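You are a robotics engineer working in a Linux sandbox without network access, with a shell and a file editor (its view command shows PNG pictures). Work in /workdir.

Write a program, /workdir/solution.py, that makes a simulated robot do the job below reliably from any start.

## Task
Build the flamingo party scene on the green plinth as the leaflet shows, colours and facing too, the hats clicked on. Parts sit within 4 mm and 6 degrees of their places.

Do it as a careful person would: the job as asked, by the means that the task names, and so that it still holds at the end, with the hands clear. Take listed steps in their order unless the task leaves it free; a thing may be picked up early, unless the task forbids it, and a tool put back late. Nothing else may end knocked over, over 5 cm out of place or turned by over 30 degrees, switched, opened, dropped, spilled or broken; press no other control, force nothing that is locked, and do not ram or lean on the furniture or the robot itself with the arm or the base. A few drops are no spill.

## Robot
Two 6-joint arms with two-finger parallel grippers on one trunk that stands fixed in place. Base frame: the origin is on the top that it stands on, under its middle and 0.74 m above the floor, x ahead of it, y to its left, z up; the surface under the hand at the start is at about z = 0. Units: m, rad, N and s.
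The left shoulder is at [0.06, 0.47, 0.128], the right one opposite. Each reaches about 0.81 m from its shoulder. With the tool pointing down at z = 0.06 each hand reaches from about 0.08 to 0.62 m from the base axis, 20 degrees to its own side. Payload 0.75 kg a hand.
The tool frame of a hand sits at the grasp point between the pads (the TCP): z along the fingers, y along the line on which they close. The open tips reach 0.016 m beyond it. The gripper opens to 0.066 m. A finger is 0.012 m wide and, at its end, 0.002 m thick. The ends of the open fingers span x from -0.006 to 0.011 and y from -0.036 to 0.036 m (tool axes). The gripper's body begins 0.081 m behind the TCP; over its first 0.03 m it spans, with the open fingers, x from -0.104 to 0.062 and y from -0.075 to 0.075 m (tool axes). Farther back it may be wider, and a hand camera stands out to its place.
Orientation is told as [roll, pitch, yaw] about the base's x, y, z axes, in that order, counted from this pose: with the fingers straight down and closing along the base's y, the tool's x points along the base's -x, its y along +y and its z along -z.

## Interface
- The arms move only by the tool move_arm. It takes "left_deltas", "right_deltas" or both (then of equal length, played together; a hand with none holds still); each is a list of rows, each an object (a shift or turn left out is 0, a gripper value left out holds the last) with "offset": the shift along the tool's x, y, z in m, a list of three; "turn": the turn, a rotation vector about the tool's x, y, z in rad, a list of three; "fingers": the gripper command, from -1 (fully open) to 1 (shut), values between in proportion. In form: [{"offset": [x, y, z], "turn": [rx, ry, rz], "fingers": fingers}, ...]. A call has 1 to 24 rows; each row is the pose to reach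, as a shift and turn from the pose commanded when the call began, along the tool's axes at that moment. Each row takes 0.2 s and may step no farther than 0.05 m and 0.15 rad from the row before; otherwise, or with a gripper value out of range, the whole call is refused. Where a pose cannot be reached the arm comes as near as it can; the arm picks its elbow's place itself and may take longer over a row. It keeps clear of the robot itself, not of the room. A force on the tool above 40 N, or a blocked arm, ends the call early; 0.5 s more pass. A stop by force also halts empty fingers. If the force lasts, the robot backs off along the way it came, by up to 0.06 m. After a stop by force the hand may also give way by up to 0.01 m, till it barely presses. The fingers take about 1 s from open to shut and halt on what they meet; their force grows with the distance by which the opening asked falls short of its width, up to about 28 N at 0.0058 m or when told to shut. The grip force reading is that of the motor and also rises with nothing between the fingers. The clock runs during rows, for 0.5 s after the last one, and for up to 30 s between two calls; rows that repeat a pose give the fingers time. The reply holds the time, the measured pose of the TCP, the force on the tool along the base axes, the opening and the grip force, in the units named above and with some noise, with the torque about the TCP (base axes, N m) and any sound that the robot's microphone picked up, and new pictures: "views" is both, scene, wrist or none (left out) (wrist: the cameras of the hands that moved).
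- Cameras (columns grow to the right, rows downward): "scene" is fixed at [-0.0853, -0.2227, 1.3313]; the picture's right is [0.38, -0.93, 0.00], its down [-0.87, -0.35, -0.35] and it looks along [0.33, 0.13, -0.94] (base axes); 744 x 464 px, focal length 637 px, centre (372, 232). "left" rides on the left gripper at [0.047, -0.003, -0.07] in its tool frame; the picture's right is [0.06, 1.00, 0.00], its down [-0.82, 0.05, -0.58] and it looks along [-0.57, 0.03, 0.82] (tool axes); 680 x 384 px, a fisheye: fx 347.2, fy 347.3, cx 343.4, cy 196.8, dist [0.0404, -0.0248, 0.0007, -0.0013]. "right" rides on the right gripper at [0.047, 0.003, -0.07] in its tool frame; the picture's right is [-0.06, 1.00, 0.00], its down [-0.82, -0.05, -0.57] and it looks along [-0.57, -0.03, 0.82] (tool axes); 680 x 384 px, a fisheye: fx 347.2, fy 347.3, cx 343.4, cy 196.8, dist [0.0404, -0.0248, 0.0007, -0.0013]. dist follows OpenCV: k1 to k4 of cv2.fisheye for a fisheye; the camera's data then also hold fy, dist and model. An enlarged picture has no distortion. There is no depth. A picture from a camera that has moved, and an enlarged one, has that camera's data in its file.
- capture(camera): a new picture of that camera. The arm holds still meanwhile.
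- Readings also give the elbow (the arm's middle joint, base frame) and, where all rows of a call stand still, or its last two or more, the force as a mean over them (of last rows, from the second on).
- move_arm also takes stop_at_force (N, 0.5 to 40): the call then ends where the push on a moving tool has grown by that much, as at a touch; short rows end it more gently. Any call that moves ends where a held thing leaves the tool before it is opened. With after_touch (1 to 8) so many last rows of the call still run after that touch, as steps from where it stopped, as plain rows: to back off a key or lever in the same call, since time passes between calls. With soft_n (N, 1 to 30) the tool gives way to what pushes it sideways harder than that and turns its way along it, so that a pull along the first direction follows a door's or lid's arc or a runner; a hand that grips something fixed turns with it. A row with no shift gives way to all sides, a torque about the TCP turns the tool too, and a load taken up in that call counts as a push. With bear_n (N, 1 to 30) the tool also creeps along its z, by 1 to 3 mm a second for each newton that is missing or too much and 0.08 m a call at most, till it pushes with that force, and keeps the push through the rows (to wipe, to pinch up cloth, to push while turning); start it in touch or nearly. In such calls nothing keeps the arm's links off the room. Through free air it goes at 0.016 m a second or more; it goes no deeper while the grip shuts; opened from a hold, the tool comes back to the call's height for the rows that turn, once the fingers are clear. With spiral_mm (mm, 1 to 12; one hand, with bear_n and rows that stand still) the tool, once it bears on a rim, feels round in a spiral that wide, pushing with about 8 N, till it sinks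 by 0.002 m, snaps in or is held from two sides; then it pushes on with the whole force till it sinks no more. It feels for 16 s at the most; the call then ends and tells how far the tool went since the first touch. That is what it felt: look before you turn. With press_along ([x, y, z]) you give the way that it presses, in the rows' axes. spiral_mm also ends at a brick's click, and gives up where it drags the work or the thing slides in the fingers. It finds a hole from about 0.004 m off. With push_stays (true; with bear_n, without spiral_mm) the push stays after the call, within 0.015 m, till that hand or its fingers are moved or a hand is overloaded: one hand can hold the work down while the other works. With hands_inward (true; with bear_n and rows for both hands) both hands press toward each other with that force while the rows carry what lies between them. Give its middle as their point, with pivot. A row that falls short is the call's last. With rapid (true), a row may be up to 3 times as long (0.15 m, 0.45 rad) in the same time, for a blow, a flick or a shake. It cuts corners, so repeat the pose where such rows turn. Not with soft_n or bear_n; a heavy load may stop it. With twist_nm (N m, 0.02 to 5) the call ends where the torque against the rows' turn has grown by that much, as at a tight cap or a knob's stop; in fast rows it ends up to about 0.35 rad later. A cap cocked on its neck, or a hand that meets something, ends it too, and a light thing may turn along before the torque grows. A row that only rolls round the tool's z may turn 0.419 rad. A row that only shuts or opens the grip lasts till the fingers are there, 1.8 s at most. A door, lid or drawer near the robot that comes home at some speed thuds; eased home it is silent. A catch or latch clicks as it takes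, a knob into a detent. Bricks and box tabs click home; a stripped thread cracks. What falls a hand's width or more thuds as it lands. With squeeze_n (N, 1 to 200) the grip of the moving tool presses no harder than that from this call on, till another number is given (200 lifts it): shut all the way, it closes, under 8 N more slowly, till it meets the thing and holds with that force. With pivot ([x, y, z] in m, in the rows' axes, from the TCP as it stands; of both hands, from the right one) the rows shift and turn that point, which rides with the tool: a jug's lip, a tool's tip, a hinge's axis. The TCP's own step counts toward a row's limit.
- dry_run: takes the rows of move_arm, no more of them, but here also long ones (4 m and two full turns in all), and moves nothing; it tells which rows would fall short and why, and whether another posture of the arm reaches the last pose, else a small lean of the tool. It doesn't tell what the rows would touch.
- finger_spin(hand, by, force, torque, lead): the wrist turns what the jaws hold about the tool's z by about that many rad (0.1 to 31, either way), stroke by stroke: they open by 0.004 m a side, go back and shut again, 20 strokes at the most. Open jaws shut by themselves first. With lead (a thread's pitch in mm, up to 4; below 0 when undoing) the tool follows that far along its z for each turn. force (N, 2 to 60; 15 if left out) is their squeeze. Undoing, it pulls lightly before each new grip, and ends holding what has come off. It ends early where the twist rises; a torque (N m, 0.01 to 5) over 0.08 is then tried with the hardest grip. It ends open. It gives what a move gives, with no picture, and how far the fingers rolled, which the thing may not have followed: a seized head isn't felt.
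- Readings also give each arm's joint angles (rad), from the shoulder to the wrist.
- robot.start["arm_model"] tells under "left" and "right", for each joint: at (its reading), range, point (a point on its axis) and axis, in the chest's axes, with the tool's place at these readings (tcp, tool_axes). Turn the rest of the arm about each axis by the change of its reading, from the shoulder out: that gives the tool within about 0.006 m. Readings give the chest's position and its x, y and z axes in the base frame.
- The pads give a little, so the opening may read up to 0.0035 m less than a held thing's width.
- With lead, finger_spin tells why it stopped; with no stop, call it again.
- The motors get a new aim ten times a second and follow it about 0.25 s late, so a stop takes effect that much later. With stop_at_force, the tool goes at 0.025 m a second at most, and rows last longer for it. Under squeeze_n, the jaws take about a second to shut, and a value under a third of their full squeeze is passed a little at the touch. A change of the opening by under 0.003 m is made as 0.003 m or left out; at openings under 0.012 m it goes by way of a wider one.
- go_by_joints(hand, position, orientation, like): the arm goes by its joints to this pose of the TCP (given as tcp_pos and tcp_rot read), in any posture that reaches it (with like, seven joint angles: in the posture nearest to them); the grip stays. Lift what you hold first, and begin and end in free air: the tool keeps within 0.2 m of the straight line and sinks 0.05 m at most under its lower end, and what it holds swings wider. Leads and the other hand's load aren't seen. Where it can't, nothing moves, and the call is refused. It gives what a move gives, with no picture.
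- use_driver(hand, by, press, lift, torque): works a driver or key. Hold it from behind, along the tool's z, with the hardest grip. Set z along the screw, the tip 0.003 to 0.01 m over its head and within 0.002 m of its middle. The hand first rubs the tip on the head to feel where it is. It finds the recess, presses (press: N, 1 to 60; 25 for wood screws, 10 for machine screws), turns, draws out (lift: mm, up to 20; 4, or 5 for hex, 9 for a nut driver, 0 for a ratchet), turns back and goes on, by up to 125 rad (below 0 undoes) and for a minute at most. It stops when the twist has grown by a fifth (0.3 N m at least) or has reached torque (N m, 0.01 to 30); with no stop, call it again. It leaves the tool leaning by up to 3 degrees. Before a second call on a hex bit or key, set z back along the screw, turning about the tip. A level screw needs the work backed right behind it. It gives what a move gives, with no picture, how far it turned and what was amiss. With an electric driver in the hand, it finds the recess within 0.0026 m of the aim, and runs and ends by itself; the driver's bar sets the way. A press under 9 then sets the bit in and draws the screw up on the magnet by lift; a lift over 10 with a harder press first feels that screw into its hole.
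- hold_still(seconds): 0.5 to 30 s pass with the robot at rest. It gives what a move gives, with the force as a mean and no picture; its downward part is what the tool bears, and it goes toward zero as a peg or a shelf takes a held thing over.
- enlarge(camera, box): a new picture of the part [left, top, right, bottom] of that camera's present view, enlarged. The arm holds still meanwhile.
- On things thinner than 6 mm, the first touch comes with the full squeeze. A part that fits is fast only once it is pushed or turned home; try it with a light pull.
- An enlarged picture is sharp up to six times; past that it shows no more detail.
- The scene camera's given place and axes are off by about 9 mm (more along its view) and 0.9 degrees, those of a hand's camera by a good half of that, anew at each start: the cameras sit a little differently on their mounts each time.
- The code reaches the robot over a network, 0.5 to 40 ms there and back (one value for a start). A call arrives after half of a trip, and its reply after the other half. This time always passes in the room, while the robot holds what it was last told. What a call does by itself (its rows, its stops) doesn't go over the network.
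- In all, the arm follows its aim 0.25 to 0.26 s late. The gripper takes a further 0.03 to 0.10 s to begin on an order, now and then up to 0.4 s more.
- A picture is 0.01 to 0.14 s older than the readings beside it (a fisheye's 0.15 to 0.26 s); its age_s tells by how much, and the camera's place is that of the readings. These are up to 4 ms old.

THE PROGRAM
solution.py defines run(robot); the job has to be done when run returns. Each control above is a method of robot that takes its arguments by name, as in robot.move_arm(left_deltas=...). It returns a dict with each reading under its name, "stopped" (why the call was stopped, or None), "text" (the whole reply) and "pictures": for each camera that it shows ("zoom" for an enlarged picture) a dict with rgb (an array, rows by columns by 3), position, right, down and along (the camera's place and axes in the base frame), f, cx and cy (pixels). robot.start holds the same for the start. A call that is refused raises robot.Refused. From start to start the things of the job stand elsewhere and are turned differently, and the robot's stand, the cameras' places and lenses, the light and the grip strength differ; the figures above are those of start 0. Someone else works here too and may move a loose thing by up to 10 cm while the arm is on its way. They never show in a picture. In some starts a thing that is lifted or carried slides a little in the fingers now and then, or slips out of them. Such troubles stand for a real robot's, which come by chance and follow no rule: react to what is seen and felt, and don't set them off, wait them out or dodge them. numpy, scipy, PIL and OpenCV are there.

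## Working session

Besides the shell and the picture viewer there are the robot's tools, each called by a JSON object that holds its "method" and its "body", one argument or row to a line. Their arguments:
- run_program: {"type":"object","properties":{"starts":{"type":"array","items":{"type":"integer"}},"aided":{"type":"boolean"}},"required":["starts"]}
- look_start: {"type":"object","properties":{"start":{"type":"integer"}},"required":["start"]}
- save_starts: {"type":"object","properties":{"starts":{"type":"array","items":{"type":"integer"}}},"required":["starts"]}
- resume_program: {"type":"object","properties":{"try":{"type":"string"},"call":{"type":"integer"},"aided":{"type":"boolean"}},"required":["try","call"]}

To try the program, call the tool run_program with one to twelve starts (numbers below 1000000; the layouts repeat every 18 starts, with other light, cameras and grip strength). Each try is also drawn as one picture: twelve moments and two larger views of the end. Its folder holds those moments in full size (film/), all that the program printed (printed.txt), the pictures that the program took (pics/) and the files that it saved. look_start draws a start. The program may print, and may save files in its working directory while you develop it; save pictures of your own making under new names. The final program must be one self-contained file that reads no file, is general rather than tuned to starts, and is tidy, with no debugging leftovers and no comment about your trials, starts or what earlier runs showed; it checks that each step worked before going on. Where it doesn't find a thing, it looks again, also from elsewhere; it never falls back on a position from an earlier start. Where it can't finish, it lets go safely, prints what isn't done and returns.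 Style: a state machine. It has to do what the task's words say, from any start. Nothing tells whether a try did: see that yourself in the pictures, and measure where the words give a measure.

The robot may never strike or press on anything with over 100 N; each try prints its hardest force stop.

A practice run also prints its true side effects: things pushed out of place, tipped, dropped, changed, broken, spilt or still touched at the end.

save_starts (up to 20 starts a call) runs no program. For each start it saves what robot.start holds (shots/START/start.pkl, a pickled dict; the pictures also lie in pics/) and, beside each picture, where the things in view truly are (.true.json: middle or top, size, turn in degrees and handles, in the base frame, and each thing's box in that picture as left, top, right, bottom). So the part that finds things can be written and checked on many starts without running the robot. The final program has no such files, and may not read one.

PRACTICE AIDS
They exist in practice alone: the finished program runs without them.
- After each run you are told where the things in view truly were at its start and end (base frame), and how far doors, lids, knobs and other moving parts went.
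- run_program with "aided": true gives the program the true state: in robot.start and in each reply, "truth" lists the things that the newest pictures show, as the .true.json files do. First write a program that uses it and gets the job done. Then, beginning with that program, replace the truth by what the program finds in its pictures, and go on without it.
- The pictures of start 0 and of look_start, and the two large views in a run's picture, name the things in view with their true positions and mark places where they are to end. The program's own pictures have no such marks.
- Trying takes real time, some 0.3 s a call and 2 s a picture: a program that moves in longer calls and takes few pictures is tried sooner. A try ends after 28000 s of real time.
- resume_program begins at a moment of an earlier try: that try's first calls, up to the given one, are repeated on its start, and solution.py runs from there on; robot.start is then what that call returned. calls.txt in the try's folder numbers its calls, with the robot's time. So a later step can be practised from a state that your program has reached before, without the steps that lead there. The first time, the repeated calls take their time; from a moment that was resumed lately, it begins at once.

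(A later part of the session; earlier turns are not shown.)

View /workdir/viz/a.png

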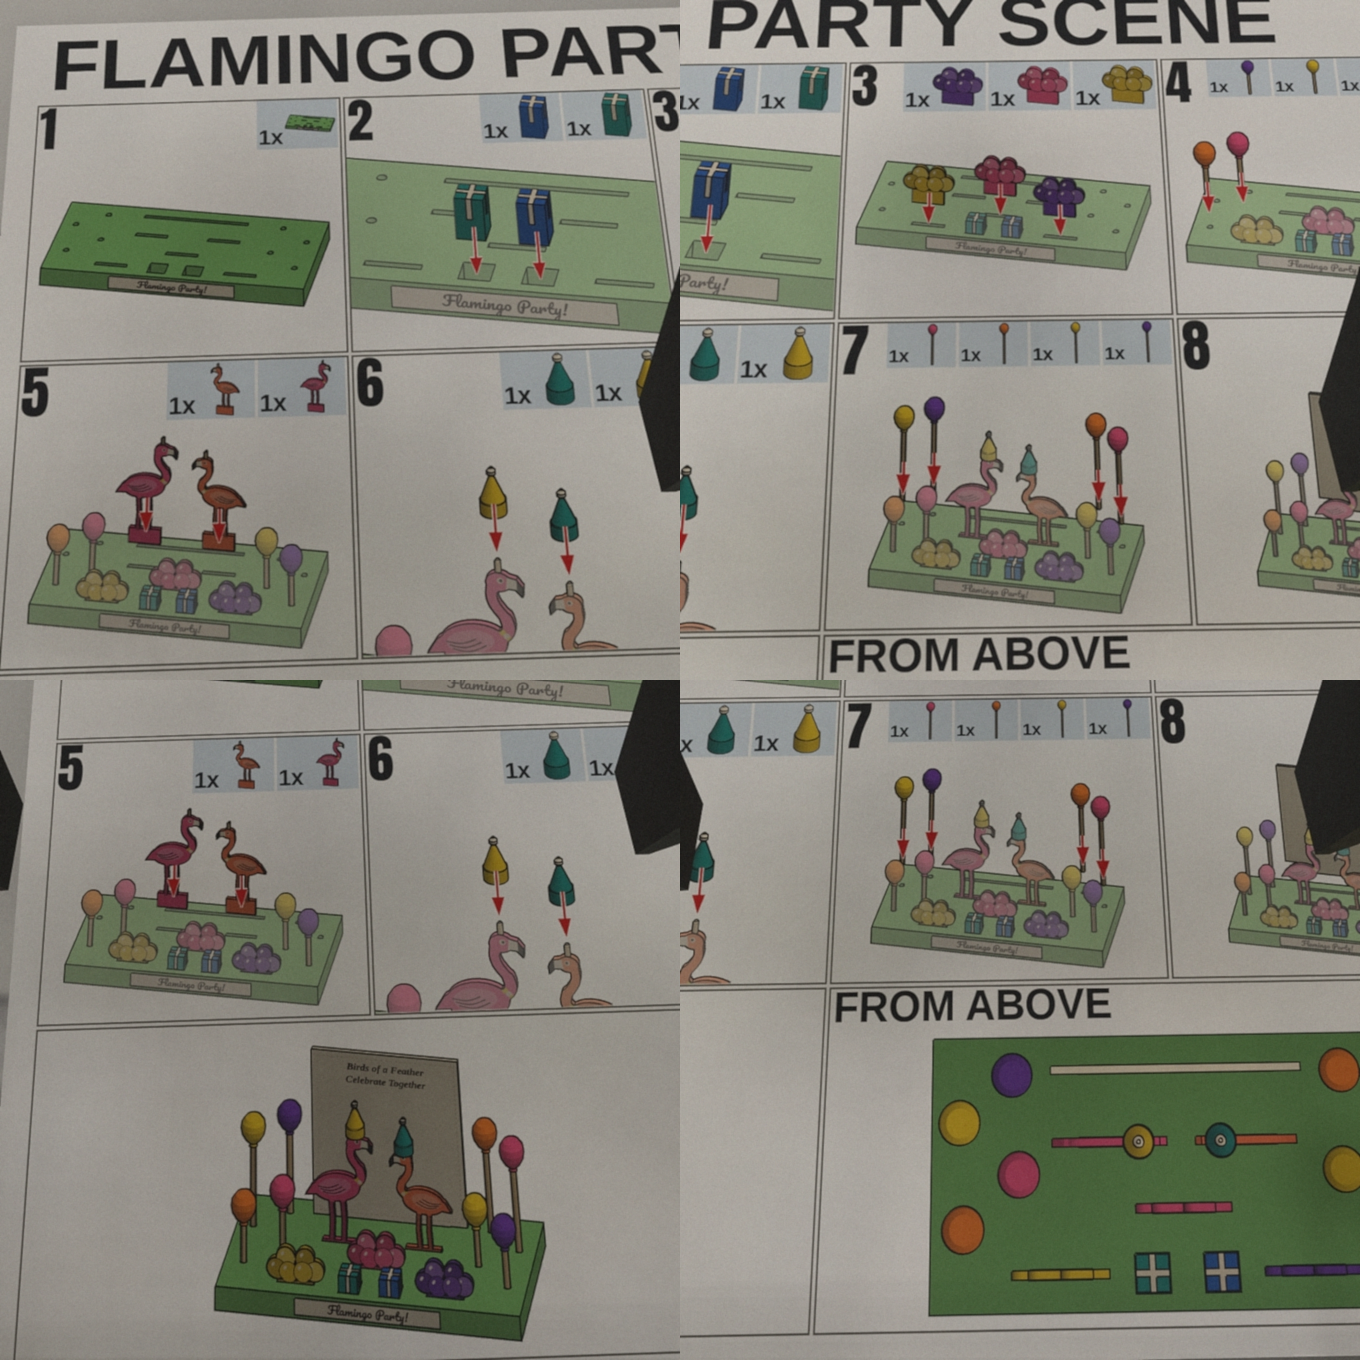

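View /workdir/viz/b.png

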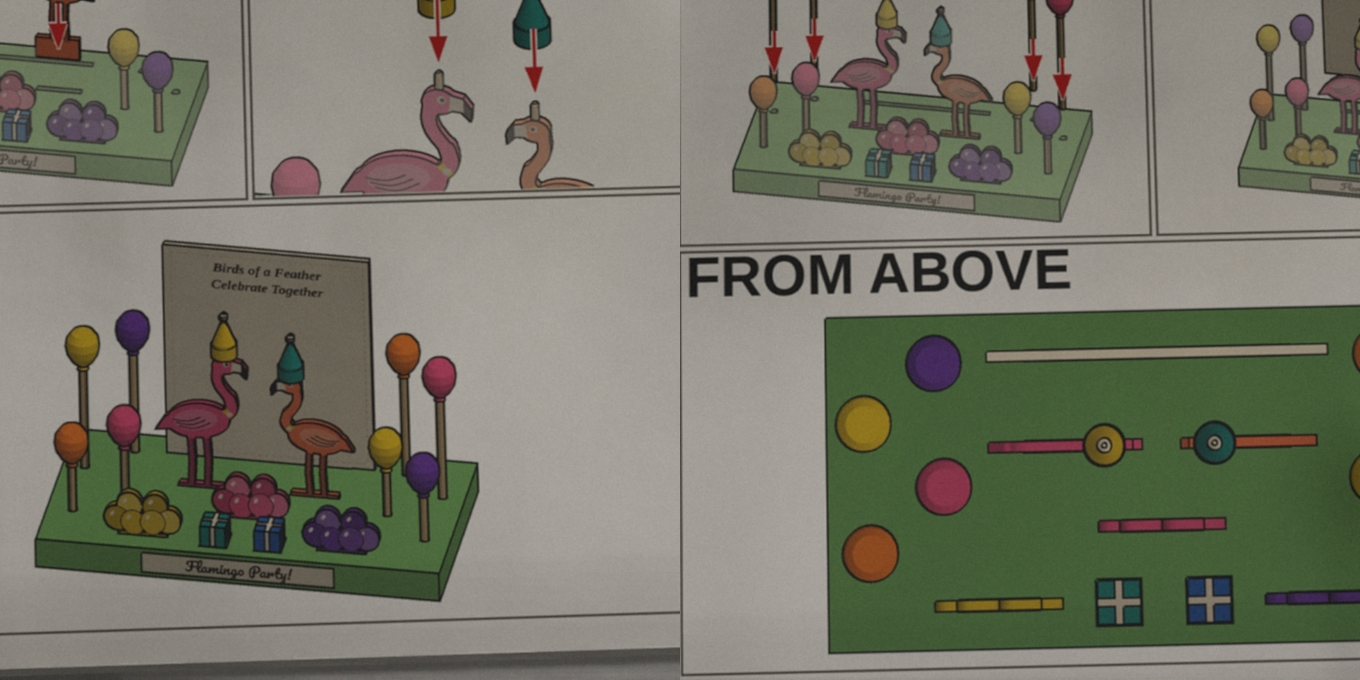

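```bash
cd /workdir; df -h . | tail -1
cat > dev0.py <<'E'
import numpy as np, os, sys, time, pickle, cv2
from scipy.spatial.transform import Rotation as Rot
R0=np.diag([-1.,1,-1])
def rpy(r): return Rot.from_euler('xyz',r).as_matrix()@R0
LOG=[]
class Rec:
    def __init__(s,r): s.r=r; s.start=r.start; s.Refused=r.Refused; s.tag=''; LOG.append(('start',{},r.start,''))
    def __getattr__(s,n):
        def f(**kw):
            t=time.time()
            o=getattr(s.r,n)(**kw); o['wall']=time.time()-t; LOG.append((n,kw,o,s.tag)); return o
        return f
def save(): pickle.dump(LOG,open('log.pkl','wb'))
class Arm:
    def __init__(s,robot,name):
        s.r=robot;s.n=name
        s.p=np.array(robot.start[name+'_tcp_pos']);s.R=rpy(robot.start[name+'_tcp_rot'])
    def go(s,p,R,fingers=None,hold=0,step=0.03,**kw):
        p=np.array(p,float)
        d=s.R.T@(p-s.p); w=Rot.from_matrix(s.R.T@R).as_rotvec()
        n=int(max(1,np.ceil(np.linalg.norm(d)/step),np.ceil(np.linalg.norm(w)/0.14)))
        rows=[dict(offset=list(d*(i+1)/n),turn=list(w*(i+1)/n)) for i in range(n)]
        rows+=[dict(rows[-1]) for i in range(hold)]
        if fingers is not None:
            for r in rows:r['fingers']=fingers
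        o=s.r.move_arm(**{s.n+'_deltas':rows},**kw)
        s.p=p;s.R=R; o['cmd']=(p,R); s.o=o
        s.mp=np.array(o[s.n+'_tcp_pos']); s.mR=rpy(o[s.n+'_tcp_rot'])
        return o
    def err(s,o=None):
        o=o or s.o
        return np.round(1000*(np.array(o[s.n+'_tcp_pos'])-s.p),1), np.round(1000*Rot.from_matrix(rpy(o[s.n+'_tcp_rot'])@s.R.T).as_rotvec(),0), o[s.n+'_ft_force'],o['t']
E
cp dev0.py solution.py; cat >> solution.py <<'E'
def run(robot):
    robot=Rec(robot)
    L=Arm(robot,'left');R=Arm(robot,'right')
    L.go([0.25,0.33,0.3],R0)
    def z(b,c='right'): robot.enlarge(camera=c,box=b)
    # camera straight down over the plinth
    R.go([0.30,0.0,0.22],rpy([0,0.95,0]),hold=5,views='wrist'); print(R.err())
    for i in range(5):
        o=robot.hold_still(seconds=1+i); print(R.err(o),o['wall'])
    R.go([0.33,-0.03,0.12],rpy([0,0.6,0]),hold=5,views='wrist'); print(R.err())
    R.go([0.36,-0.03,0.07],rpy([0,0,0]),hold=5,views='wrist'); print(R.err())
    z([240,40,450,250])
    print('steps')
    for ax in range(3):
        for d in (1,1,1,1,-1,-1,-1,-1,-1,-1,1,1):
            p=R.p.copy();p[ax]+=d*0.001
            R.go(p,R.R); print(ax,d,R.mp,R.err(),round(R.o['wall'],2))
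    for f in (0,0.6,1):
        R.go(R.p,R.R,fingers=f,hold=3,views='wrist'); print(R.o['right_grip_width'],R.o['right_grasp_force'],R.o['wall'])
    z([290,70,410,190])
    save()
E
```

```text
/dev/vda        252G  1.5G   80G   2% /
```

{"method": "run_program", "body": {
  "starts": [0]
}}

```text
start 0: the program ran to its end; ended at 57 s after 50 calls; force stops 0; side effects: none; picture: runs/006_start0/film.png
truly, at the start (base frame, m): flamingo figure middle [0.427, 0.23, 0.067], turned -90.0 degrees; flamingo figure middle [0.427, 0.15, 0.061], turned -90.0 degrees; balloon bunch middle [0.377, 0.23, 0.03], turned -90.0 degrees; balloon bunch middle [0.377, 0.15, 0.03], turned -90.0 degrees; balloon bunch middle [0.327, 0.19, 0.03], turned -90.0 degrees; backdrop middle [0.477, 0.19, 0.091], turned -90.0 degrees; tall balloon middle [0.427, -0.346, 0.065], turned -90.0 degrees; tall balloon middle [0.467, -0.224, 0.065], turned -90.0 degrees; short balloon middle [0.394, -0.36, 0.026], turned -59.0 degrees; short balloon middle [0.484, -0.373, 0.011], turned 122.0 degrees; tall balloon middle [0.466, -0.304, 0.065], turned -90.0 degrees; tall balloon middle [0.428, -0.264, 0.065], turned -90.0 degrees; short balloon middle [0.315, -0.21, 0.013], turned 158.0 degrees; short balloon middle [0.433, -0.148, 0.013], turned -61.0 degrees; toy present middle [0.239, -0.387, 0.014], turned 92.0 degrees; toy present middle [0.234, -0.215, 0.02], turned 71.0 degrees
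truly, at the end (base frame, m): flamingo figure middle [0.427, 0.23, 0.067], turned -90.0 degrees; flamingo figure middle [0.427, 0.15, 0.061], turned -90.0 degrees; balloon bunch middle [0.377, 0.23, 0.03], turned -90.0 degrees; balloon bunch middle [0.377, 0.15, 0.03], turned -90.0 degrees; balloon bunch middle [0.327, 0.19, 0.03], turned -90.0 degrees; backdrop middle [0.477, 0.19, 0.091], turned -90.0 degrees; tall balloon middle [0.427, -0.346, 0.065], turned -90.0 degrees; tall balloon middle [0.467, -0.224, 0.065], turned -90.0 degrees; short balloon middle [0.394, -0.36, 0.026], turned -59.0 degrees; short balloon middle [0.484, -0.373, 0.011], turned 122.0 degrees; tall balloon middle [0.466, -0.304, 0.065], turned -90.0 degrees; tall balloon middle [0.428, -0.264, 0.065], turned -90.0 degrees; short balloon middle [0.315, -0.21, 0.013], turned 158.0 degrees; short balloon middle [0.433, -0.148, 0.013], turned -61.0 degrees; toy present middle [0.234, -0.215, 0.02], turned 71.0 degrees; party hat middle [0.286, 0.107, 0.012], turned -151.0 degrees
 0.92
1 -1 [ 0.4217 -0.1106  0.13  ] (array([ 61.7, -83.6,  60. ]), array([ -14., -433.,    2.]), [0.9, 2.6, -1.4], 38.1) 0.63
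1 -1 [ 0.4217 -0.1105  0.1301] (array([ 61.7, -82.5,  60.1]), array([ -14., -433.,    2.]), [1.3, 1.9, -1.6], 38.9) 0.64
1 -1 [ 0.4217 -0.1106  0.1302] (array([ 61.7, -81.6,  60.2]), array([ -14., -433.,    2.]), [5.3, 7.9, -0.1], 39.6) 0.63
1 -1 [ 0.4217 -0.1107  0.1302] (array([ 61.7, -80.7,  60.2]), array([ -14., -433.,    2.]), [7.0, 10.3, 1.4], 40.3) 0.63
1 -1 [ 0.4218 -0.1116  0.1293] (array([ 61.8, -80.6,  59.3]), array([ -16., -431.,    3.]), [7.9, 10.8, 1.4], 41.0) 0.63
1 -1 [ 0.4212 -0.1123  0.1274] (array([ 61.2, -80.3,  57.4]), array([ -17., -429.,    3.]), [7.1, 11.3, 1.7], 41.8) 0.6
1 1 [ 0.4212 -0.1124  0.1274] (array([ 61.2, -81.4,  57.4]), array([ -17., -429.,    3.]), [3.3, 5.0, -1.3], 42.5) 0.89
1 1 [ 0.4212 -0.1124  0.1276] (array([ 61.2, -82.4,  57.6]), array([ -17., -429.,    3.]), [3.3, 3.7, -1.5], 43.2) 0.63
2 1 [ 0.4211 -0.1127  0.1277] (array([ 61.1, -82.7,  56.7]), array([ -17., -429.,    3.]), [0.1, 0.0, -3.3], 43.9) 0.67
2 1 [ 0.4213 -0.1128  0.1282] (array([ 61.3, -82.8,  56.2]), array([ -17., -429.,    3.]), [2.9, 3.6, -3.3], 44.6) 0.63
2 1 [ 0.4211 -0.1131  0.1283] (array([ 61.1, -83.1,  55.3]), array([ -19., -429.,    2.]), [2.2, 2.8, -4.3], 45.4) 0.62
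2 1 [ 0.4209 -0.1134  0.1287] (array([ 60.9, -83.4,  54.7]), array([ -21., -427.,    2.]), [3.5, 3.6, -3.2], 46.1) 0.61
2 -1 [ 0.4209 -0.1134  0.1289] (array([ 60.9, -83.4,  55.9]), array([ -21., -427.,    2.]), [5.7, 5.9, -1.7], 46.8) 0.6
2 -1 [ 0.4209 -0.1134  0.129 ] (array([ 60.9, -83.4,  57. ]), array([ -21., -429.,    2.]), [3.3, 4.2, -1.3], 47.5) 0.99
2 -1 [ 0.4209 -0.1134  0.1292] (array([ 60.9, -83.4,  58.2]), array([ -19., -430.,    2.]), [4.1, 5.6, -1.2], 48.2) 0.61
2 -1 [ 0.4209 -0.1132  0.1295] (array([ 60.9, -83.2,  59.5]), array([ -19., -430.,    2.]), [2.3, 3.3, -0.9], 49.0) 0.58
2 -1 [ 0.4211 -0.1129  0.1297] (array([ 61.1, -82.9,  60.7]), array([ -17., -431.,    3.]), [1.7, 2.8, -1.5], 49.7) 0.64
2 -1 [ 0.4214 -0.1126  0.1297] (array([ 61.4, -82.6,  61.7]), array([ -14., -433.,    3.]), [3.8, 4.3, 0.9], 50.4) 0.68
2 1 [ 0.4215 -0.1125  0.1298] (array([ 61.5, -82.5,  60.8]), array([ -15., -433.,    1.]), [3.6, 5.3, -0.4], 51.1) 0.64
2 1 [ 0.4215 -0.1125  0.1299] (array([ 61.5, -82.5,  59.9]), array([ -13., -433.,    2.]), [0.7, 3.4, -1.8], 51.8) 0.63
0.033 0.1 2.9943597316741943
0.013 0.1 2.323669910430908
0.0 22.1 2.5351126194000244
```

```bash
cd /workdir; d=$(ls -d runs/* | tail -1); echo $d; cat $d/printed.txt | sed 's/array//g'; ls $d/pics/*.png
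```

```text
runs/006_start0
(([  2.5, -83.6,  31.3]), ([   2., -454.,    1.]), [-14.4, -15.1, -9.0], 3.5)
(([  2.7, -82.5,  30.6]), ([   3., -453.,    2.]), [-13.1, -14.5, -9.1], 5.0) 1.1971988677978516
(([  3. , -82.5,  30.7]), ([   3., -453.,    2.]), [-11.3, -11.4, -6.5], 7.5) 1.894944667816162
(([  3.5, -82.7,  30.6]), ([   5., -453.,    1.]), [-8.0, -9.3, -4.2], 11.0) 2.964623212814331
(([  3.8, -82.7,  30.4]), ([   3., -453.,    2.]), [-6.4, -7.0, -3.7], 15.5) 3.4471826553344727
(([  3.9, -82.5,  30.1]), ([   3., -453.,    2.]), [-4.9, -5.6, -1.8], 21.0) 4.331958532333374
(([ 43.6, -80.3,  37.2]), ([ -18., -424.,    4.]), [13.3, 13.9, 3.8], 23.4)
(([ 62.8, -83.2,  55.2]), ([ -22., -425.,   -1.]), [6.8, 8.2, -1.4], 25.9)
steps
0 1 [ 0.4228 -0.1132  0.1254] (([ 61.8, -83.2,  55.4]), ([ -22., -428.,    2.]), [3.9, 3.9, -3.2], 26.6) 0.66
0 1 [ 0.4228 -0.1132  0.1256] (([ 60.8, -83.2,  55.6]), ([ -22., -428.,    3.]), [0.5, 0.1, -5.3], 27.4) 0.97
0 1 [ 0.4231 -0.113   0.1263] (([ 60.1, -83. ,  56.3]), ([ -21., -427.,    7.]), [-1.6, -2.0, -5.0], 28.1) 0.68
0 1 [ 0.4236 -0.1127  0.1272] (([ 59.6, -82.7,  57.2]), ([ -20., -430.,    7.]), [-2.4, -2.6, -6.4], 28.8) 0.7
0 -1 [ 0.4237 -0.1126  0.1275] (([ 60.7, -82.6,  57.5]), ([ -20., -430.,    7.]), [0.8, 1.8, -2.3], 29.5) 0.63
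0 -1 [ 0.4237 -0.1126  0.1277] (([ 61.7, -82.6,  57.7]), ([ -20., -430.,    7.]), [2.0, 2.3, -2.8], 30.2) 0.66
0 -1 [ 0.4235 -0.1127  0.128 ] (([ 62.5, -82.7,  58. ]), ([ -19., -429.,    5.]), [5.8, 6.7, -0.6], 31.0) 0.68
0 -1 [ 0.4233 -0.1128  0.1279] (([ 63.3, -82.8,  57.9]), ([ -19., -429.,    4.]), [8.3, 10.4, -0.1], 31.7) 0.68
0 -1 [ 0.4229 -0.1124  0.128 ] (([ 63.9, -82.4,  58. ]), ([ -17., -430.,    3.]), [7.7, 9.1, 0.8], 32.4) 0.98
0 -1 [ 0.4216 -0.1132  0.1253] (([ 63.6, -83.2,  55.3]), ([ -21., -426.,    2.]), [8.9, 10.9, 0.7], 33.1) 0.68
0 1 [ 0.4212 -0.1129  0.1254] (([ 62.2, -82.9,  55.4]), ([ -21., -426.,    2.]), [4.6, 5.3, -2.3], 33.8) 0.67
0 1 [ 0.4212 -0.1129  0.1256] (([ 61.2, -82.9,  55.6]), ([ -20., -428.,    2.]), [4.2, 5.2, -2.1], 34.6) 0.64
1 1 [ 0.4213 -0.1128  0.1258] (([ 61.3, -83.8,  55.8]), ([ -20., -428.,    2.]), [-1.1, -2.7, -4.9], 35.3) 0.65
1 1 [ 0.4214 -0.1128  0.1265] (([ 61.4, -84.8,  56.5]), ([ -19., -428.,    2.]), [-1.7, -1.5, -4.8], 36.0) 0.67
1 1 [ 0.4215 -0.1122  0.1277] (([ 61.5, -85.2,  57.7]), ([ -18., -429.,    1.]), [-1.3, -3.6, -5.5], 36.7) 0.68
1 1 [ 0.4217 -0.1107  0.1297] (([ 61.7, -84.7,  59.7]), ([ -16., -431.,    1.]), [-3.2, -5.1, -4.5], 37.4) 0.92
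1 -1 [ 0.4217 -0.1106  0.13  ] (([ 61.7, -83.6,  60. ]), ([ -14., -433.,    2.]), [0.9, 2.6, -1.4], 38.1) 0.63
1 -1 [ 0.4217 -0.1105  0.1301] (([ 61.7, -82.5,  60.1]), ([ -14., -433.,    2.]), [1.3, 1.9, -1.6], 38.9) 0.64
1 -1 [ 0.4217 -0.1106  0.1302] (([ 61.7, -81.6,  60.2]), ([ -14., -433.,    2.]), [5.3, 7.9, -0.1], 39.6) 0.63
1 -1 [ 0.4217 -0.1107  0.1302] (([ 61.7, -80.7,  60.2]), ([ -14., -433.,    2.]), [7.0, 10.3, 1.4], 40.3) 0.63
1 -1 [ 0.4218 -0.1116  0.1293] (([ 61.8, -80.6,  59.3]), ([ -16., -431.,    3.]), [7.9, 10.8, 1.4], 41.0) 0.63
1 -1 [ 0.4212 -0.1123  0.1274] (([ 61.2, -80.3,  57.4]), ([ -17., -429.,    3.]), [7.1, 11.3, 1.7], 41.8) 0.6
1 1 [ 0.4212 -0.1124  0.1274] (([ 61.2, -81.4,  57.4]), ([ -17., -429.,    3.]), [3.3, 5.0, -1.3], 42.5) 0.89
1 1 [ 0.4212 -0.1124  0.1276] (([ 61.2, -82.4,  57.6]), ([ -17., -429.,    3.]), [3.3, 3.7, -1.5], 43.2) 0.63
2 1 [ 0.4211 -0.1127  0.1277] (([ 61.1, -82.7,  56.7]), ([ -17., -429.,    3.]), [0.1, 0.0, -3.3], 43.9) 0.67
2 1 [ 0.4213 -0.1128  0.1282] (([ 61.3, -82.8,  56.2]), ([ -17., -429.,    3.]), [2.9, 3.6, -3.3], 44.6) 0.63
2 1 [ 0.4211 -0.1131  0.1283] (([ 61.1, -83.1,  55.3]), ([ -19., -429.,    2.]), [2.2, 2.8, -4.3], 45.4) 0.62
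2 1 [ 0.4209 -0.1134  0.1287] (([ 60.9, -83.4,  54.7]), ([ -21., -427.,    2.]), [3.5, 3.6, -3.2], 46.1) 0.61
2 -1 [ 0.4209 -0.1134  0.1289] (([ 60.9, -83.4,  55.9]), ([ -21., -427.,    2.]), [5.7, 5.9, -1.7], 46.8) 0.6
2 -1 [ 0.4209 -0.1134  0.129 ] (([ 60.9, -83.4,  57. ]), ([ -21., -429.,    2.]), [3.3, 4.2, -1.3], 47.5) 0.99
2 -1 [ 0.4209 -0.1134  0.1292] (([ 60.9, -83.4,  58.2]), ([ -19., -430.,    2.]), [4.1, 5.6, -1.2], 48.2) 0.61
2 -1 [ 0.4209 -0.1132  0.1295] (([ 60.9, -83.2,  59.5]), ([ -19., -430.,    2.]), [2.3, 3.3, -0.9], 49.0) 0.58
2 -1 [ 0.4211 -0.1129  0.1297] (([ 61.1, -82.9,  60.7]), ([ -17., -431.,    3.]), [1.7, 2.8, -1.5], 49.7) 0.64
2 -1 [ 0.4214 -0.1126  0.1297] (([ 61.4, -82.6,  61.7]), ([ -14., -433.,    3.]), [3.8, 4.3, 0.9], 50.4) 0.68
2 1 [ 0.4215 -0.1125  0.1298] (([ 61.5, -82.5,  60.8]), ([ -15., -433.,    1.]), [3.6, 5.3, -0.4], 51.1) 0.64
2 1 [ 0.4215 -0.1125  0.1299] (([ 61.5, -82.5,  59.9]), ([ -13., -433.,    2.]), [0.7, 3.4, -1.8], 51.8) 0.63
0.033 0.1 2.9943597316741943
0.013 0.1 2.323669910430908
0.0 22.1 2.5351126194000244
runs/006_start0/pics/000_left.png
runs/006_start0/pics/000_right.png
runs/006_start0/pics/000_scene.png
runs/006_start0/pics/002_right.png
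runs/006_start0/pics/011_right.png
runs/006_start0/pics/012_right.png
runs/006_start0/pics/013_zoom.png
runs/006_start0/pics/056_right.png
runs/006_start0/pics/057_right.png
runs/006_start0/pics/058_right.png
runs/006_start0/pics/059_zoom.png
```

```bash
cd /workdir; python3 - <<'E'
import cv2,numpy as np,glob,pickle
L=pickle.load(open('runs/006_start0/log.pkl','rb'))
print(L[2][2]['stopped'],'|',L[2][2]['text'][:900])
ims=[cv2.imread(f'runs/006_start0/pics/{n}_right.png') for n in ('002','012','057','058')]
cv2.imwrite('viz/a.png',np.vstack([np.hstack(ims[:2]),np.hstack(ims[2:])]))
E
```

```text
None | t: 3.5
left_tcp_pos: [0.2528, 0.3285, 0.2991]
left_tcp_rot: [-0.007, -0.002, -0.002]
left_ft_force: [4.9, -4.3, 4.9]
left_moment: [-0.09, -0.3, 0.06]
left_grip_width: 0.0659
left_grasp_force: 0.0
left_joint angles: [0.63, -0.372, 0.0, 1.709, 0.005, 1.801, 0.628]
left_elbow: [0.017, 0.501, 0.4292]
right_tcp_pos: [0.3025, -0.0836, 0.2513]
right_tcp_rot: [0.002, 0.496, 0.002]
right_ft_force: [-14.4, -15.1, -9.0]
right_moment: [0.11, -0.19, -0.09]
right_grip_width: 0.0659
right_grasp_force: 0.0
right_joint angles: [0.853, 0.648, 0.0, 0.599, 0.456, 2.185, 1.061]
right_elbow: [0.2099, -0.2979, 0.331]
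right hand out of reach, approached as far as the arm can: row 4 (row 4: joint 5 at its end (1 is at the shoulder); short by 0.008 m and 0.035 rad)
right joints allow a turn about the tool's z of: [1.92, -4.014]
chest position: [-0.0001, -0.0, 0.1283]
chest axes: [[1.0, 0.0, 0.0], [0.0, 1.0, 0.0],
```

View /workdir/viz/a.png

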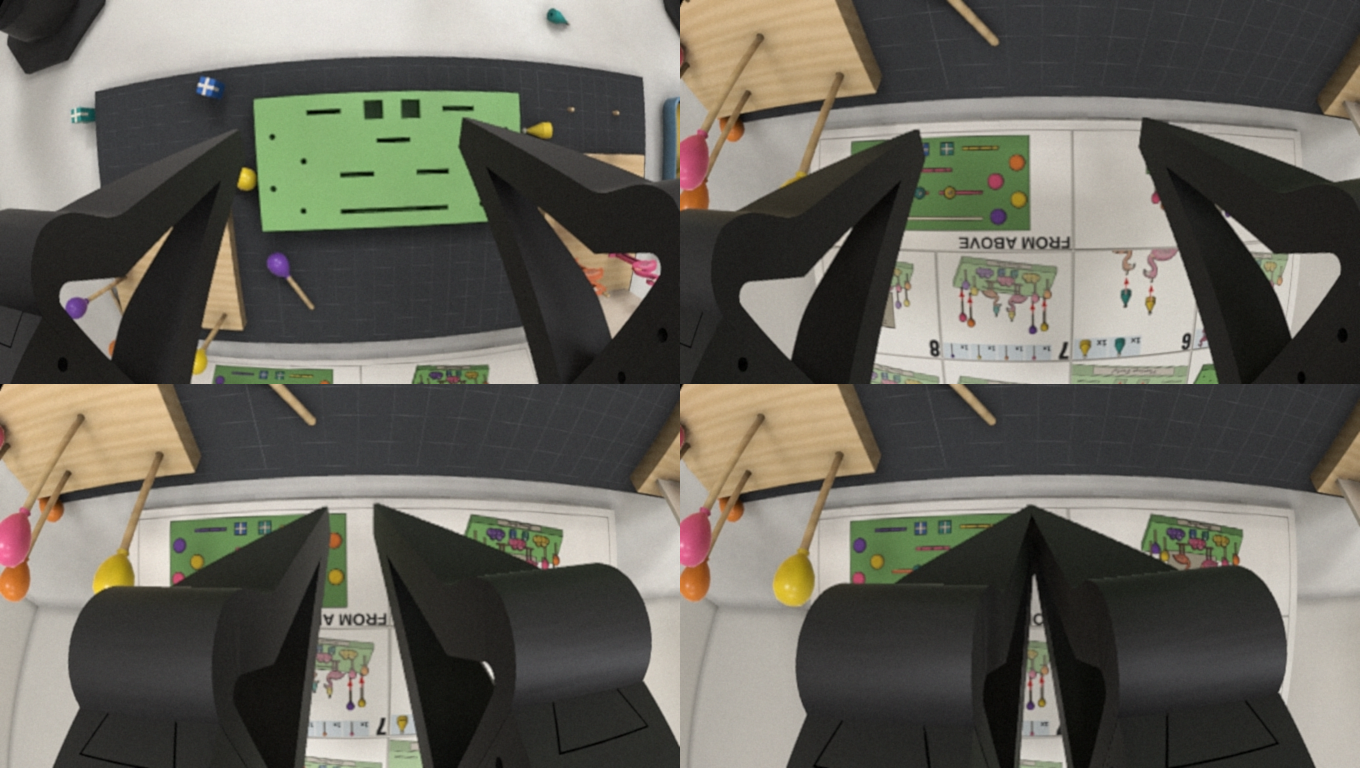

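```bash
cd /workdir; cat > kin0.py <<'E'
import numpy as np
from scipy.spatial.transform import Rotation as Rot
def rz(a): c,s=np.cos(a),np.sin(a); return np.array([[c,-s,0],[s,c,0],[0,0,1.]])
def ry(a): c,s=np.cos(a),np.sin(a); return np.array([[c,0,s],[0,1.,0],[-s,0,c]])
def rx(a): c,s=np.cos(a),np.sin(a); return np.array([[1.,0,0],[0,c,-s],[0,s,c]])
L1=np.hypot(.3,.06);A1=np.arctan2(.06,.3);L2=.3;L3=.1997
LO=np.array([-3.054,-1.815,.035,-3.054,-1.833,-3.054]);HI=np.array([3.054,1.222,3.107,3.054,2.199,3.054])
SG={'left':-1,'right':1}
def sh(n): return np.array([.06,-.47*SG[n],.128])
def getq(o,n):
    j=o[n+'_joint angles'];s=SG[n]
    return np.array([s*j[0],j[1],j[3],s*j[4],j[5],s*j[6]])
def fk(n,q):
    B=rz(q[0]); e=sh(n)+B@ry(q[1]+A1)@[0,0,L1]; F=B@ry(q[1]+q[2]); w=e+F@[0,0,L2]
    R=F@rz(q[3])@ry(q[4])@rz(q[5])
    return w+R@[0,0,L3],R
def jac(n,q):
    B=rz(q[0]); e=sh(n)+B@ry(q[1]+A1)@[0,0,L1]; F=B@ry(q[1]+q[2]); w=e+F@[0,0,L2]
    G=F@rz(q[3]); R=G@ry(q[4])@rz(q[5]); p=w+R@[0,0,L3]
    ax=[B[:,2],B[:,1],B[:,1],F[:,2],G[:,1],R[:,2]];pt=[sh(n),sh(n),e,w,w,w]
    return np.array([np.r_[np.cross(a,p-c),a] for a,c in zip(ax,pt)]).T
def ik(n,p,R):
    w=p-R[:,2]*L3-sh(n); q0=np.arctan2(w[1],w[0]); r=np.hypot(w[0],w[1]); D=np.linalg.norm(w)
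    c=(D*D-L1*L1-L2*L2)/(2*L1*L2)
    if abs(c)>1: return None
    b=np.arccos(c); a=np.arctan2(r,w[2])-np.arctan2(L2*np.sin(b),L1+L2*np.cos(b))
    M=(rz(q0)@ry(a+b)).T@R
    return np.array([q0,a-A1,b+A1,np.arctan2(M[1,2],M[0,2]),np.arccos(np.clip(M[2,2],-1,1)),np.arctan2(M[2,1],-M[2,0])])
def ok(q,m=0.06): return q is not None and (q>LO+m).all() and (q<HI-m).all()
E
python3 - <<'E'
import pickle
from kin0 import *
from dev0 import rpy
L=pickle.load(open('runs/006_start0/log.pkl','rb'))
for e in L[:22:2]:
    o=e[2]
    for n in SG:
        if n+'_tcp_pos' not in o: continue
        q=getq(o,n);p,R=fk(n,q)
        q2=ik(n,np.array(o[n+'_tcp_pos']),rpy(o[n+'_tcp_rot']))
        print(n,np.round(1000*(p-o[n+'_tcp_pos']),1),np.round(1000*Rot.from_matrix(R@rpy(o[n+'_tcp_rot']).T).as_rotvec(),1),np.round(1000*(q2-q),1))
E
```

```text
left [-0.1 -0.7 -0.4] [ 0.6  0.8 -2. ] [ 1.2 -2.4  2.1  0.2 -0.7 -0.8]
right [ 0.1  0.5 -0.1] [0.3 1.2 2.4] [-0.1 -1.9  2.3 -1.2 -1.   2. ]
left [ 0.1 -0.3 -0. ] [ 1.   1.9 -1.1] [ 0.6 -2.2  1.8  0.4 -1.7 -0.4]
right [-0.1  0.5 -0.4] [0.8 1.1 1.5] [-0.5 -1.9  1.7 -1.2 -0.2  0.7]
left [ 0.5 -0.1  0.5] [-1.6 -0.9 -1.1] [-1.6 -0.7  2.2  0.8  0.1 -2.6]
right [ 0.4  0.2 -0.1] [ 1.5  0.9 -0.1] [ 0.9 -1.7  2.2 -1.7 -0.1  0.2]
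left [ 0.4 -0.5  0. ] [-1.4  0.7 -1.6] [-0.6 -1.7  1.5  1.6  0.5 -1.8]
right [-0.2  0.6 -0. ] [1.5 0.7 0.3] [-0.5 -1.4  2.2 -1.8  0.2 -0.8]
left [-0.  -0.3 -0.2] [ 1.7  2.3 -1.6] [ 1.2 -2.2  1.2 -0.  -1.9 -0.5]
right [0.2 0.1 0.5] [0.1 0.5 1.4] [ 0.2 -1.5  4.  -0.2 -2.9  1.3]
left [-0.1 -0.3  0.1] [ 0.6  0.7 -1.6] [ 1.3 -0.9  1.1 -0.  -1.1 -0.3]
right [0.2 0.5 0.5] [0.7 0.6 2. ] [ 0.2 -0.6  2.7 -1.8 -0.8  3.2]
left [-0.1 -0.3  0.1] [ 0.6  0.7 -1.6] [ 1.3 -0.9  1.1 -0.  -1.1 -0.3]
right [0.8 0.1 0.8] [ 0.5 -0.   0.3] [ 1.4 -1.1  4.5 -1.3 -2.1  3.1]
left [-0.  -0.4  0. ] [ 0.6  0.7 -1.6] [ 1.4 -1.3  1.1 -0.  -0.7 -0.2]
right [0.7 0.  0.3] [ 0.5 -0.   0.3] [ 1.4 -1.   2.7 -0.9 -0.6  2.3]
left [ 0.1 -0.2  0. ] [ 0.6  0.7 -0.6] [ 0.4 -1.3  1.1 -0.  -0.7 -0.2]
right [ 0.8 -0.2 -0.1] [-0.5 -0.5 -1.2] [ 1.2 -1.6  2.2  0.6 -0.6  0.2]
left [ 0.2 -0.2 -0.1] [ 0.6  0.7 -0.6] [ 0.2 -1.5  0.9 -0.  -0.3 -0.5]
right [-0.2  0.2 -0.4] [-2.1  1.   1.8] [-0.5 -1.5  1.1 -0.1 -1.3  2. ]
```

```bash
cd /workdir; sed -i 's/L1=np.hypot(.3,.06);A1=np.arctan2(.06,.3)/L1=np.hypot(.3,.05955);A1=np.arctan2(.05955,.3)/' kin0.py
cat > dev1.py <<'E'
import sys; sys.path.insert(0,'/workdir')
from dev0 import *
from kin0 import *
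class JArm(Arm):
    def __init__(s,robot,name):
        super().__init__(robot,name); s.q=ik(name,s.p,s.R)
    def rows(s,qs,fingers=None,**kw):
        rows=[]
        for q in qs:
            p,R=fk(s.n,q); r=dict(offset=[float(v) for v in s.R.T@(p-s.p)],turn=[float(v) for v in Rot.from_matrix(s.R.T@R).as_rotvec()])
            if fingers is not None: r['fingers']=fingers
            rows.append(r)
        o=s.r.move_arm(**{s.n+'_deltas':rows},**kw)
        s.p,s.R,s.q=p,R,np.array(q); o['cmd']=(p,R); o['qcmd']=s.q; s.o=o
        s.mp=np.array(o[s.n+'_tcp_pos']); s.mR=rpy(o[s.n+'_tcp_rot']); s.mq=ik(s.n,s.mp,s.mR)
        if o['stopped'] or 'out of reach' in o['text']: print('!!',o['stopped'],o['text'][-500:])
        return o
    def goq(s,q,hold=0,**kw):
        n=1
        while True:
            qs=[s.q+(q-s.q)*i/n for i in range(n+1)];P=[fk(s.n,x) for x in qs]
            if all(np.linalg.norm(a[0]-b[0])<.04 and Rot.from_matrix(a[1].T@b[1]).magnitude()<.14 for a,b in zip(P,P[1:])): break
            n+=1
        qs=qs[1:]+[q]*hold
        for i in range(0,len(qs),20): o=s.rows(qs[i:i+20],**(kw if i+20>=len(qs) else {}))
        return o
    def gop(s,p,R,**kw):
        q=ik(s.n,np.array(p,float),R); assert ok(q,.02),q
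        return s.goq(q,**kw)
CAMP=np.array([.047,0,-.07])
def fish(pic,X):
    d=np.atleast_2d(X)-pic['position']; c=d@np.array([pic['right'],pic['down'],pic['along']]).T
    r=np.hypot(c[:,0],c[:,1]);t=np.arctan2(r,c[:,2]);k=pic['dist'];t2=t*t
    td=t*(1+t2*(k[0]+t2*(k[1]+t2*(k[2]+t2*k[3]))))
    return np.c_[pic['f']*td*c[:,0]/r+pic['cx'],pic['fy']*td*c[:,1]/r+pic['cy']]
def look(target,dist,az,el,up=0.3):
    "tool pose whose camera sees target 'up' rad above its axis; az,el: direction of sight"
    d=np.array([np.cos(el)*np.cos(az),np.cos(el)*np.sin(az),-np.sin(el)])
    pitch=0.607-up-(np.pi/2-el)
    R=rz(az)@ry(pitch)@R0
    return np.array(target)-d*dist-R@CAMP,R
E
cat > solution.py <<'E'
import sys; sys.path.insert(0,'/workdir')
from dev1 import *
def run(robot):
    robot=Rec(robot)
    A={n:JArm(robot,n) for n in SG}
    rng=np.random.default_rng(1)
    C=np.array([0.335,-0.03,0.022])
    for n,m in (('right','left'),('left','right')):
        A[m].gop([0.25,-0.33*SG[m],0.3],R0)
        a=A[n]; k=0; poses=[]
        while len(poses)<14:
            az=rng.uniform(-1.2,1.2)+SG[n]*0.3; el=rng.uniform(0.95,1.57); d=rng.uniform(.22,.33)
            p,R=look(C,d,az,el,0.33); R=R@rx(rng.uniform(-.15,.15))
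            q=ik(n,p,R)
            if ok(q) and p[2]>0.17 and q[4]>.4: poses.append(q)
        for q in poses:
            robot.tag='cal'
            o=a.goq(q,hold=2)
            pic=dict(robot.start['pictures'][n]);R=a.mR;R_=rpy(robot.start[n+'_tcp_rot'])
            T=R@R_.T
            for kx in ('right','down','along'):pic[kx]=T@pic[kx]
            pic['position']=a.mp+T@(pic['position']-robot.start[n+'_tcp_pos'])
            uv=fish(pic,C+np.array([[.07,.12,0],[.07,-.12,0],[-.07,.12,0],[-.07,-.12,0]]))
            b=np.r_[uv.min(0)-10,uv.max(0)+10]; b=np.clip(b,0,[680,384,680,384])
            robot.enlarge(camera=n,box=[int(v) for v in b])
    save()
E
```

```text
(no output)
```

{"method": "run_program", "body": {
  "starts": [0]
}}

```text
start 0: the program ran to its end; ended at 66 s after 58 calls; force stops 0; side effects: none; picture: runs/007_start0/film.png
truly, at the start (base frame, m): flamingo figure middle [0.427, 0.23, 0.067], turned -90.0 degrees; flamingo figure middle [0.427, 0.15, 0.061], turned -90.0 degrees; balloon bunch middle [0.377, 0.23, 0.03], turned -90.0 degrees; balloon bunch middle [0.377, 0.15, 0.03], turned -90.0 degrees; balloon bunch middle [0.327, 0.19, 0.03], turned -90.0 degrees; backdrop middle [0.477, 0.19, 0.091], turned -90.0 degrees; tall balloon middle [0.427, -0.346, 0.065], turned -90.0 degrees; tall balloon middle [0.467, -0.224, 0.065], turned -90.0 degrees; short balloon middle [0.394, -0.36, 0.026], turned -59.0 degrees; short balloon middle [0.484, -0.373, 0.011], turned 122.0 degrees; tall balloon middle [0.466, -0.304, 0.065], turned -90.0 degrees; tall balloon middle [0.428, -0.264, 0.065], turned -90.0 degrees; short balloon middle [0.315, -0.21, 0.013], turned 158.0 degrees; short balloon middle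 [0.433, -0.148, 0.013], turned -61.0 degrees; toy present middle [0.239, -0.387, 0.014], turned 92.0 degrees; toy present middle [0.234, -0.215, 0.02], turned 71.0 degrees
truly, at the end (base frame, m): flamingo figure middle [0.427, 0.23, 0.067], turned -90.0 degrees; flamingo figure middle [0.427, 0.15, 0.061], turned -90.0 degrees; balloon bunch middle [0.377, 0.23, 0.03], turned -90.0 degrees; balloon bunch middle [0.377, 0.15, 0.03], turned -90.0 degrees; balloon bunch middle [0.327, 0.19, 0.03], turned -90.0 degrees; backdrop middle [0.477, 0.19, 0.091], turned -90.0 degrees; tall balloon middle [0.427, -0.346, 0.065], turned -90.0 degrees; tall balloon middle [0.467, -0.224, 0.065], turned -90.0 degrees; short balloon middle [0.394, -0.36, 0.026], turned -59.0 degrees; short balloon middle [0.484, -0.373, 0.011], turned 122.0 degrees; tall balloon middle [0.466, -0.304, 0.065], turned -90.0 degrees; tall balloon middle [0.428, -0.264, 0.065], turned -90.0 degrees; short balloon middle [0.315, -0.21, 0.013], turned 158.0 degrees; short balloon middle [0.433, -0.148, 0.013], turned -61.0 degrees; toy present middle [0.239, -0.387, 0.014], turned 92.0 degrees; toy present middle [0.234, -0.215, 0.02], turned 71.0 degrees
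```

```bash
cd /workdir; d=$(ls -d runs/* | tail -1); echo $d; python3 - <<E
import cv2,numpy as np,glob,pickle
L=pickle.load(open('$d/log.pkl','rb'))
ims=[cv2.resize(e[2]['pictures']['zoom']['rgb'][:,:,::-1],(340,340)) for e in L if e[0]=='enlarge']
print([round(e[2]['wall'],1) for e in L if e[0]=='enlarge'])
cv2.imwrite('viz/a.png',np.vstack([np.hstack(ims[i:i+4]) for i in (0,14)]))
E
```

```text
runs/007_start0
[1.3, 1.4, 1.1, 1.0, 1.4, 1.0, 1.0, 1.3, 1.0, 1.3, 1.0, 1.1, 1.2, 1.1, 1.2, 1.1, 1.0, 1.0, 1.1, 1.0, 1.0, 1.2, 1.0, 1.1, 1.4, 1.1, 1.2, 1.2]
```

View /workdir/viz/a.png

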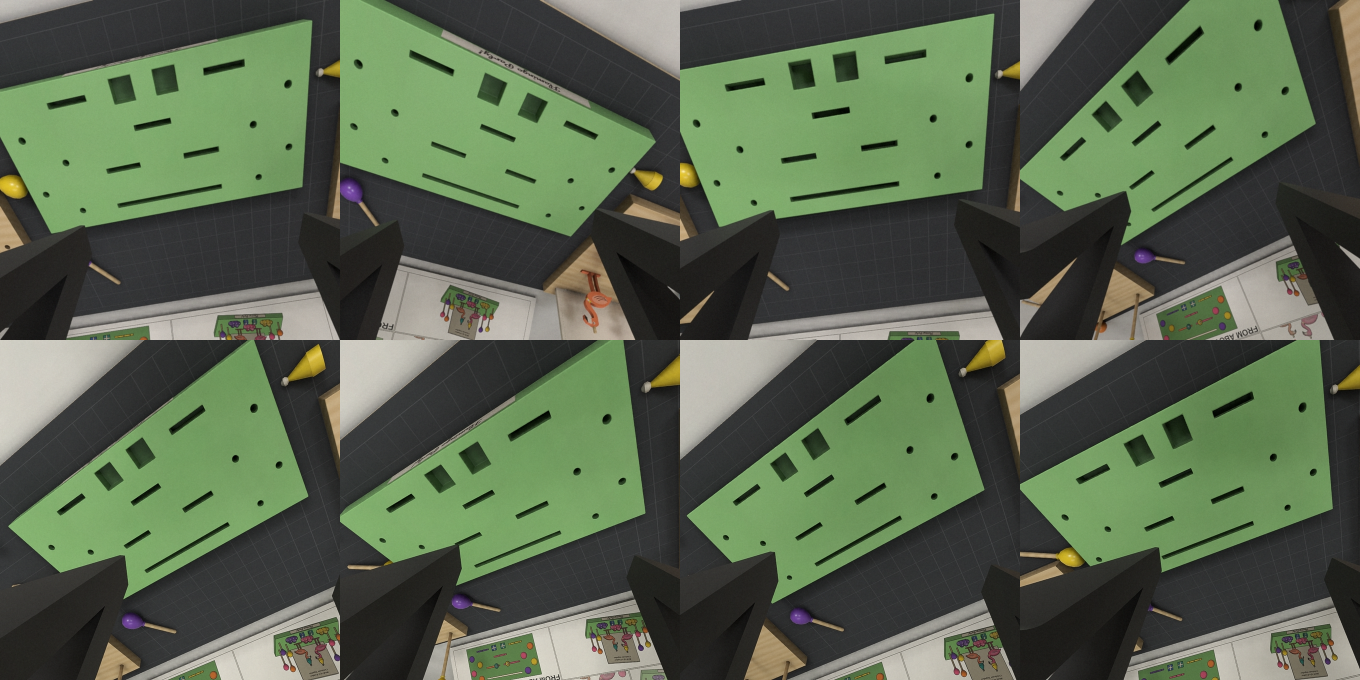

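```bash
cd /workdir; cat > /tmp/r.py <<'E'
import cv2,numpy as np,pickle
L=pickle.load(open('runs/007_start0/log.pkl','rb'))
P=[e[2]['pictures']['zoom'] for e in L if e[0]=='enlarge']
def rect(p,z=.022,s=0.00025):
    v,u=np.mgrid[0:760,0:1200]
    X=np.dstack([0.43-v*s,0.13-u*s,z+0*u])-p['position']
    c=X@np.array([p['right'],p['down'],p['along']]).T
    return cv2.remap(p['rgb'][:,:,::-1].copy(),(p['f']*c[...,0]/c[...,2]+p['cx']).astype('f4'),(p['f']*c[...,1]/c[...,2]+p['cy']).astype('f4'),cv2.INTER_LINEAR)
for k in (2,14,16):
    im=rect(P[k])
    if k==14: cv2.imwrite('viz/a.png',im)
    g=im[...,1].astype(int)
    green=((g>im[...,0].astype(int)+20)&(g>im[...,2].astype(int)+20)&(g>120)).astype('u1')
    cs,h=cv2.findContours(green,cv2.RETR_CCOMP,cv2.CHAIN_APPROX_NONE)
    print(k,P[k]['f'],P[k]['cx'],P[k]['cy'])
    for c in cs:
        if cv2.contourArea(c)>60:
            (u,v),(a,b),an=cv2.minAreaRect(c); print('  %.1f %.1f  %.1f x %.1f  %.1f'%(430-v/4,130-u/4,a/4,b/4,an),end=';')
    print()
E
python3 /tmp/r.py
```

```text
2 549.7 358.4 531.2
  306.1 -45.1  250.5 x 124.0  1.2;  258.9 -108.0  32.1 x 5.4  1.1;  261.4 16.9  31.8 x 5.5  1.2;  259.7 -62.5  18.2 x 18.2  1.1;  260.4 -28.3  18.3 x 18.2  1.1;  278.1 -156.5  6.0 x 6.2  0.0;  282.4 64.6  6.2 x 6.2  0.0;  288.5 -45.9  31.8 x 5.3  1.0;  302.8 -128.4  6.2 x 6.0  45.0;  305.9 35.9  6.2 x 6.2  0.0;  317.8 -80.5  31.6 x 5.3  1.2;  319.1 -10.4  31.8 x 5.6  1.0;  326.2 -158.8  6.0 x 6.0  0.0;  330.4 65.2  6.2 x 6.4  45.0;  348.6 -131.8  6.2 x 5.8  45.0;  351.8 37.8  6.5 x 6.0  0.0;  352.1 -47.0  101.6 x 5.3  1.1;
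14 584.3 412.3 545.4
  324.7 -44.8  130.5 x 249.9  89.7;  276.5 13.9  32.2 x 5.5  0.0;  277.3 -112.4  5.3 x 32.3  89.4;  276.8 -31.9  18.2 x 18.5  0.0;  277.0 -66.5  18.5 x 18.5  0.0;  296.9 63.1  6.4 x 6.4  45.0;  298.1 -161.9  6.2 x 6.4  45.0;  305.9 -49.6  32.2 x 5.2  -0.0;  321.9 34.7  6.5 x 6.4  45.0;  322.9 -133.9  6.4 x 6.4  45.0;  336.9 -12.6  32.8 x 5.8  0.0;  337.4 -85.0  5.5 x 32.5  89.5;  347.1 65.8  6.5 x 6.4  45.0;  370.5 38.1  6.5 x 6.5  45.0;  373.1 -50.2  5.6 x 105.5  89.7;
16 581.8 351.8 537.8
  324.0 -44.5  127.7 x 252.1  89.2;  275.5 15.1  5.9 x 32.3  89.2;  277.3 -110.0  5.4 x 32.0  89.2;  276.0 -30.2  18.5 x 18.5  0.0;  276.6 -64.6  18.2 x 18.2  0.0;  295.1 64.2  6.5 x 6.8  0.0;  298.2 -158.8  6.2 x 6.4  45.0;  305.0 -47.5  5.5 x 32.1  89.1;  320.1 36.2  6.5 x 6.5  45.0;  322.6 -130.8  6.4 x 6.5  45.0;  335.3 -10.5  6.0 x 32.6  89.1;  336.4 -82.1  5.7 x 32.3  89.2;  344.6 67.4  6.7 x 6.4  45.0;  368.0 40.1  6.6 x 6.8  26.6;  370.3 -134.5  6.4 x 6.4  45.0;  371.2 -47.3  5.8 x 104.6  89.3;
```

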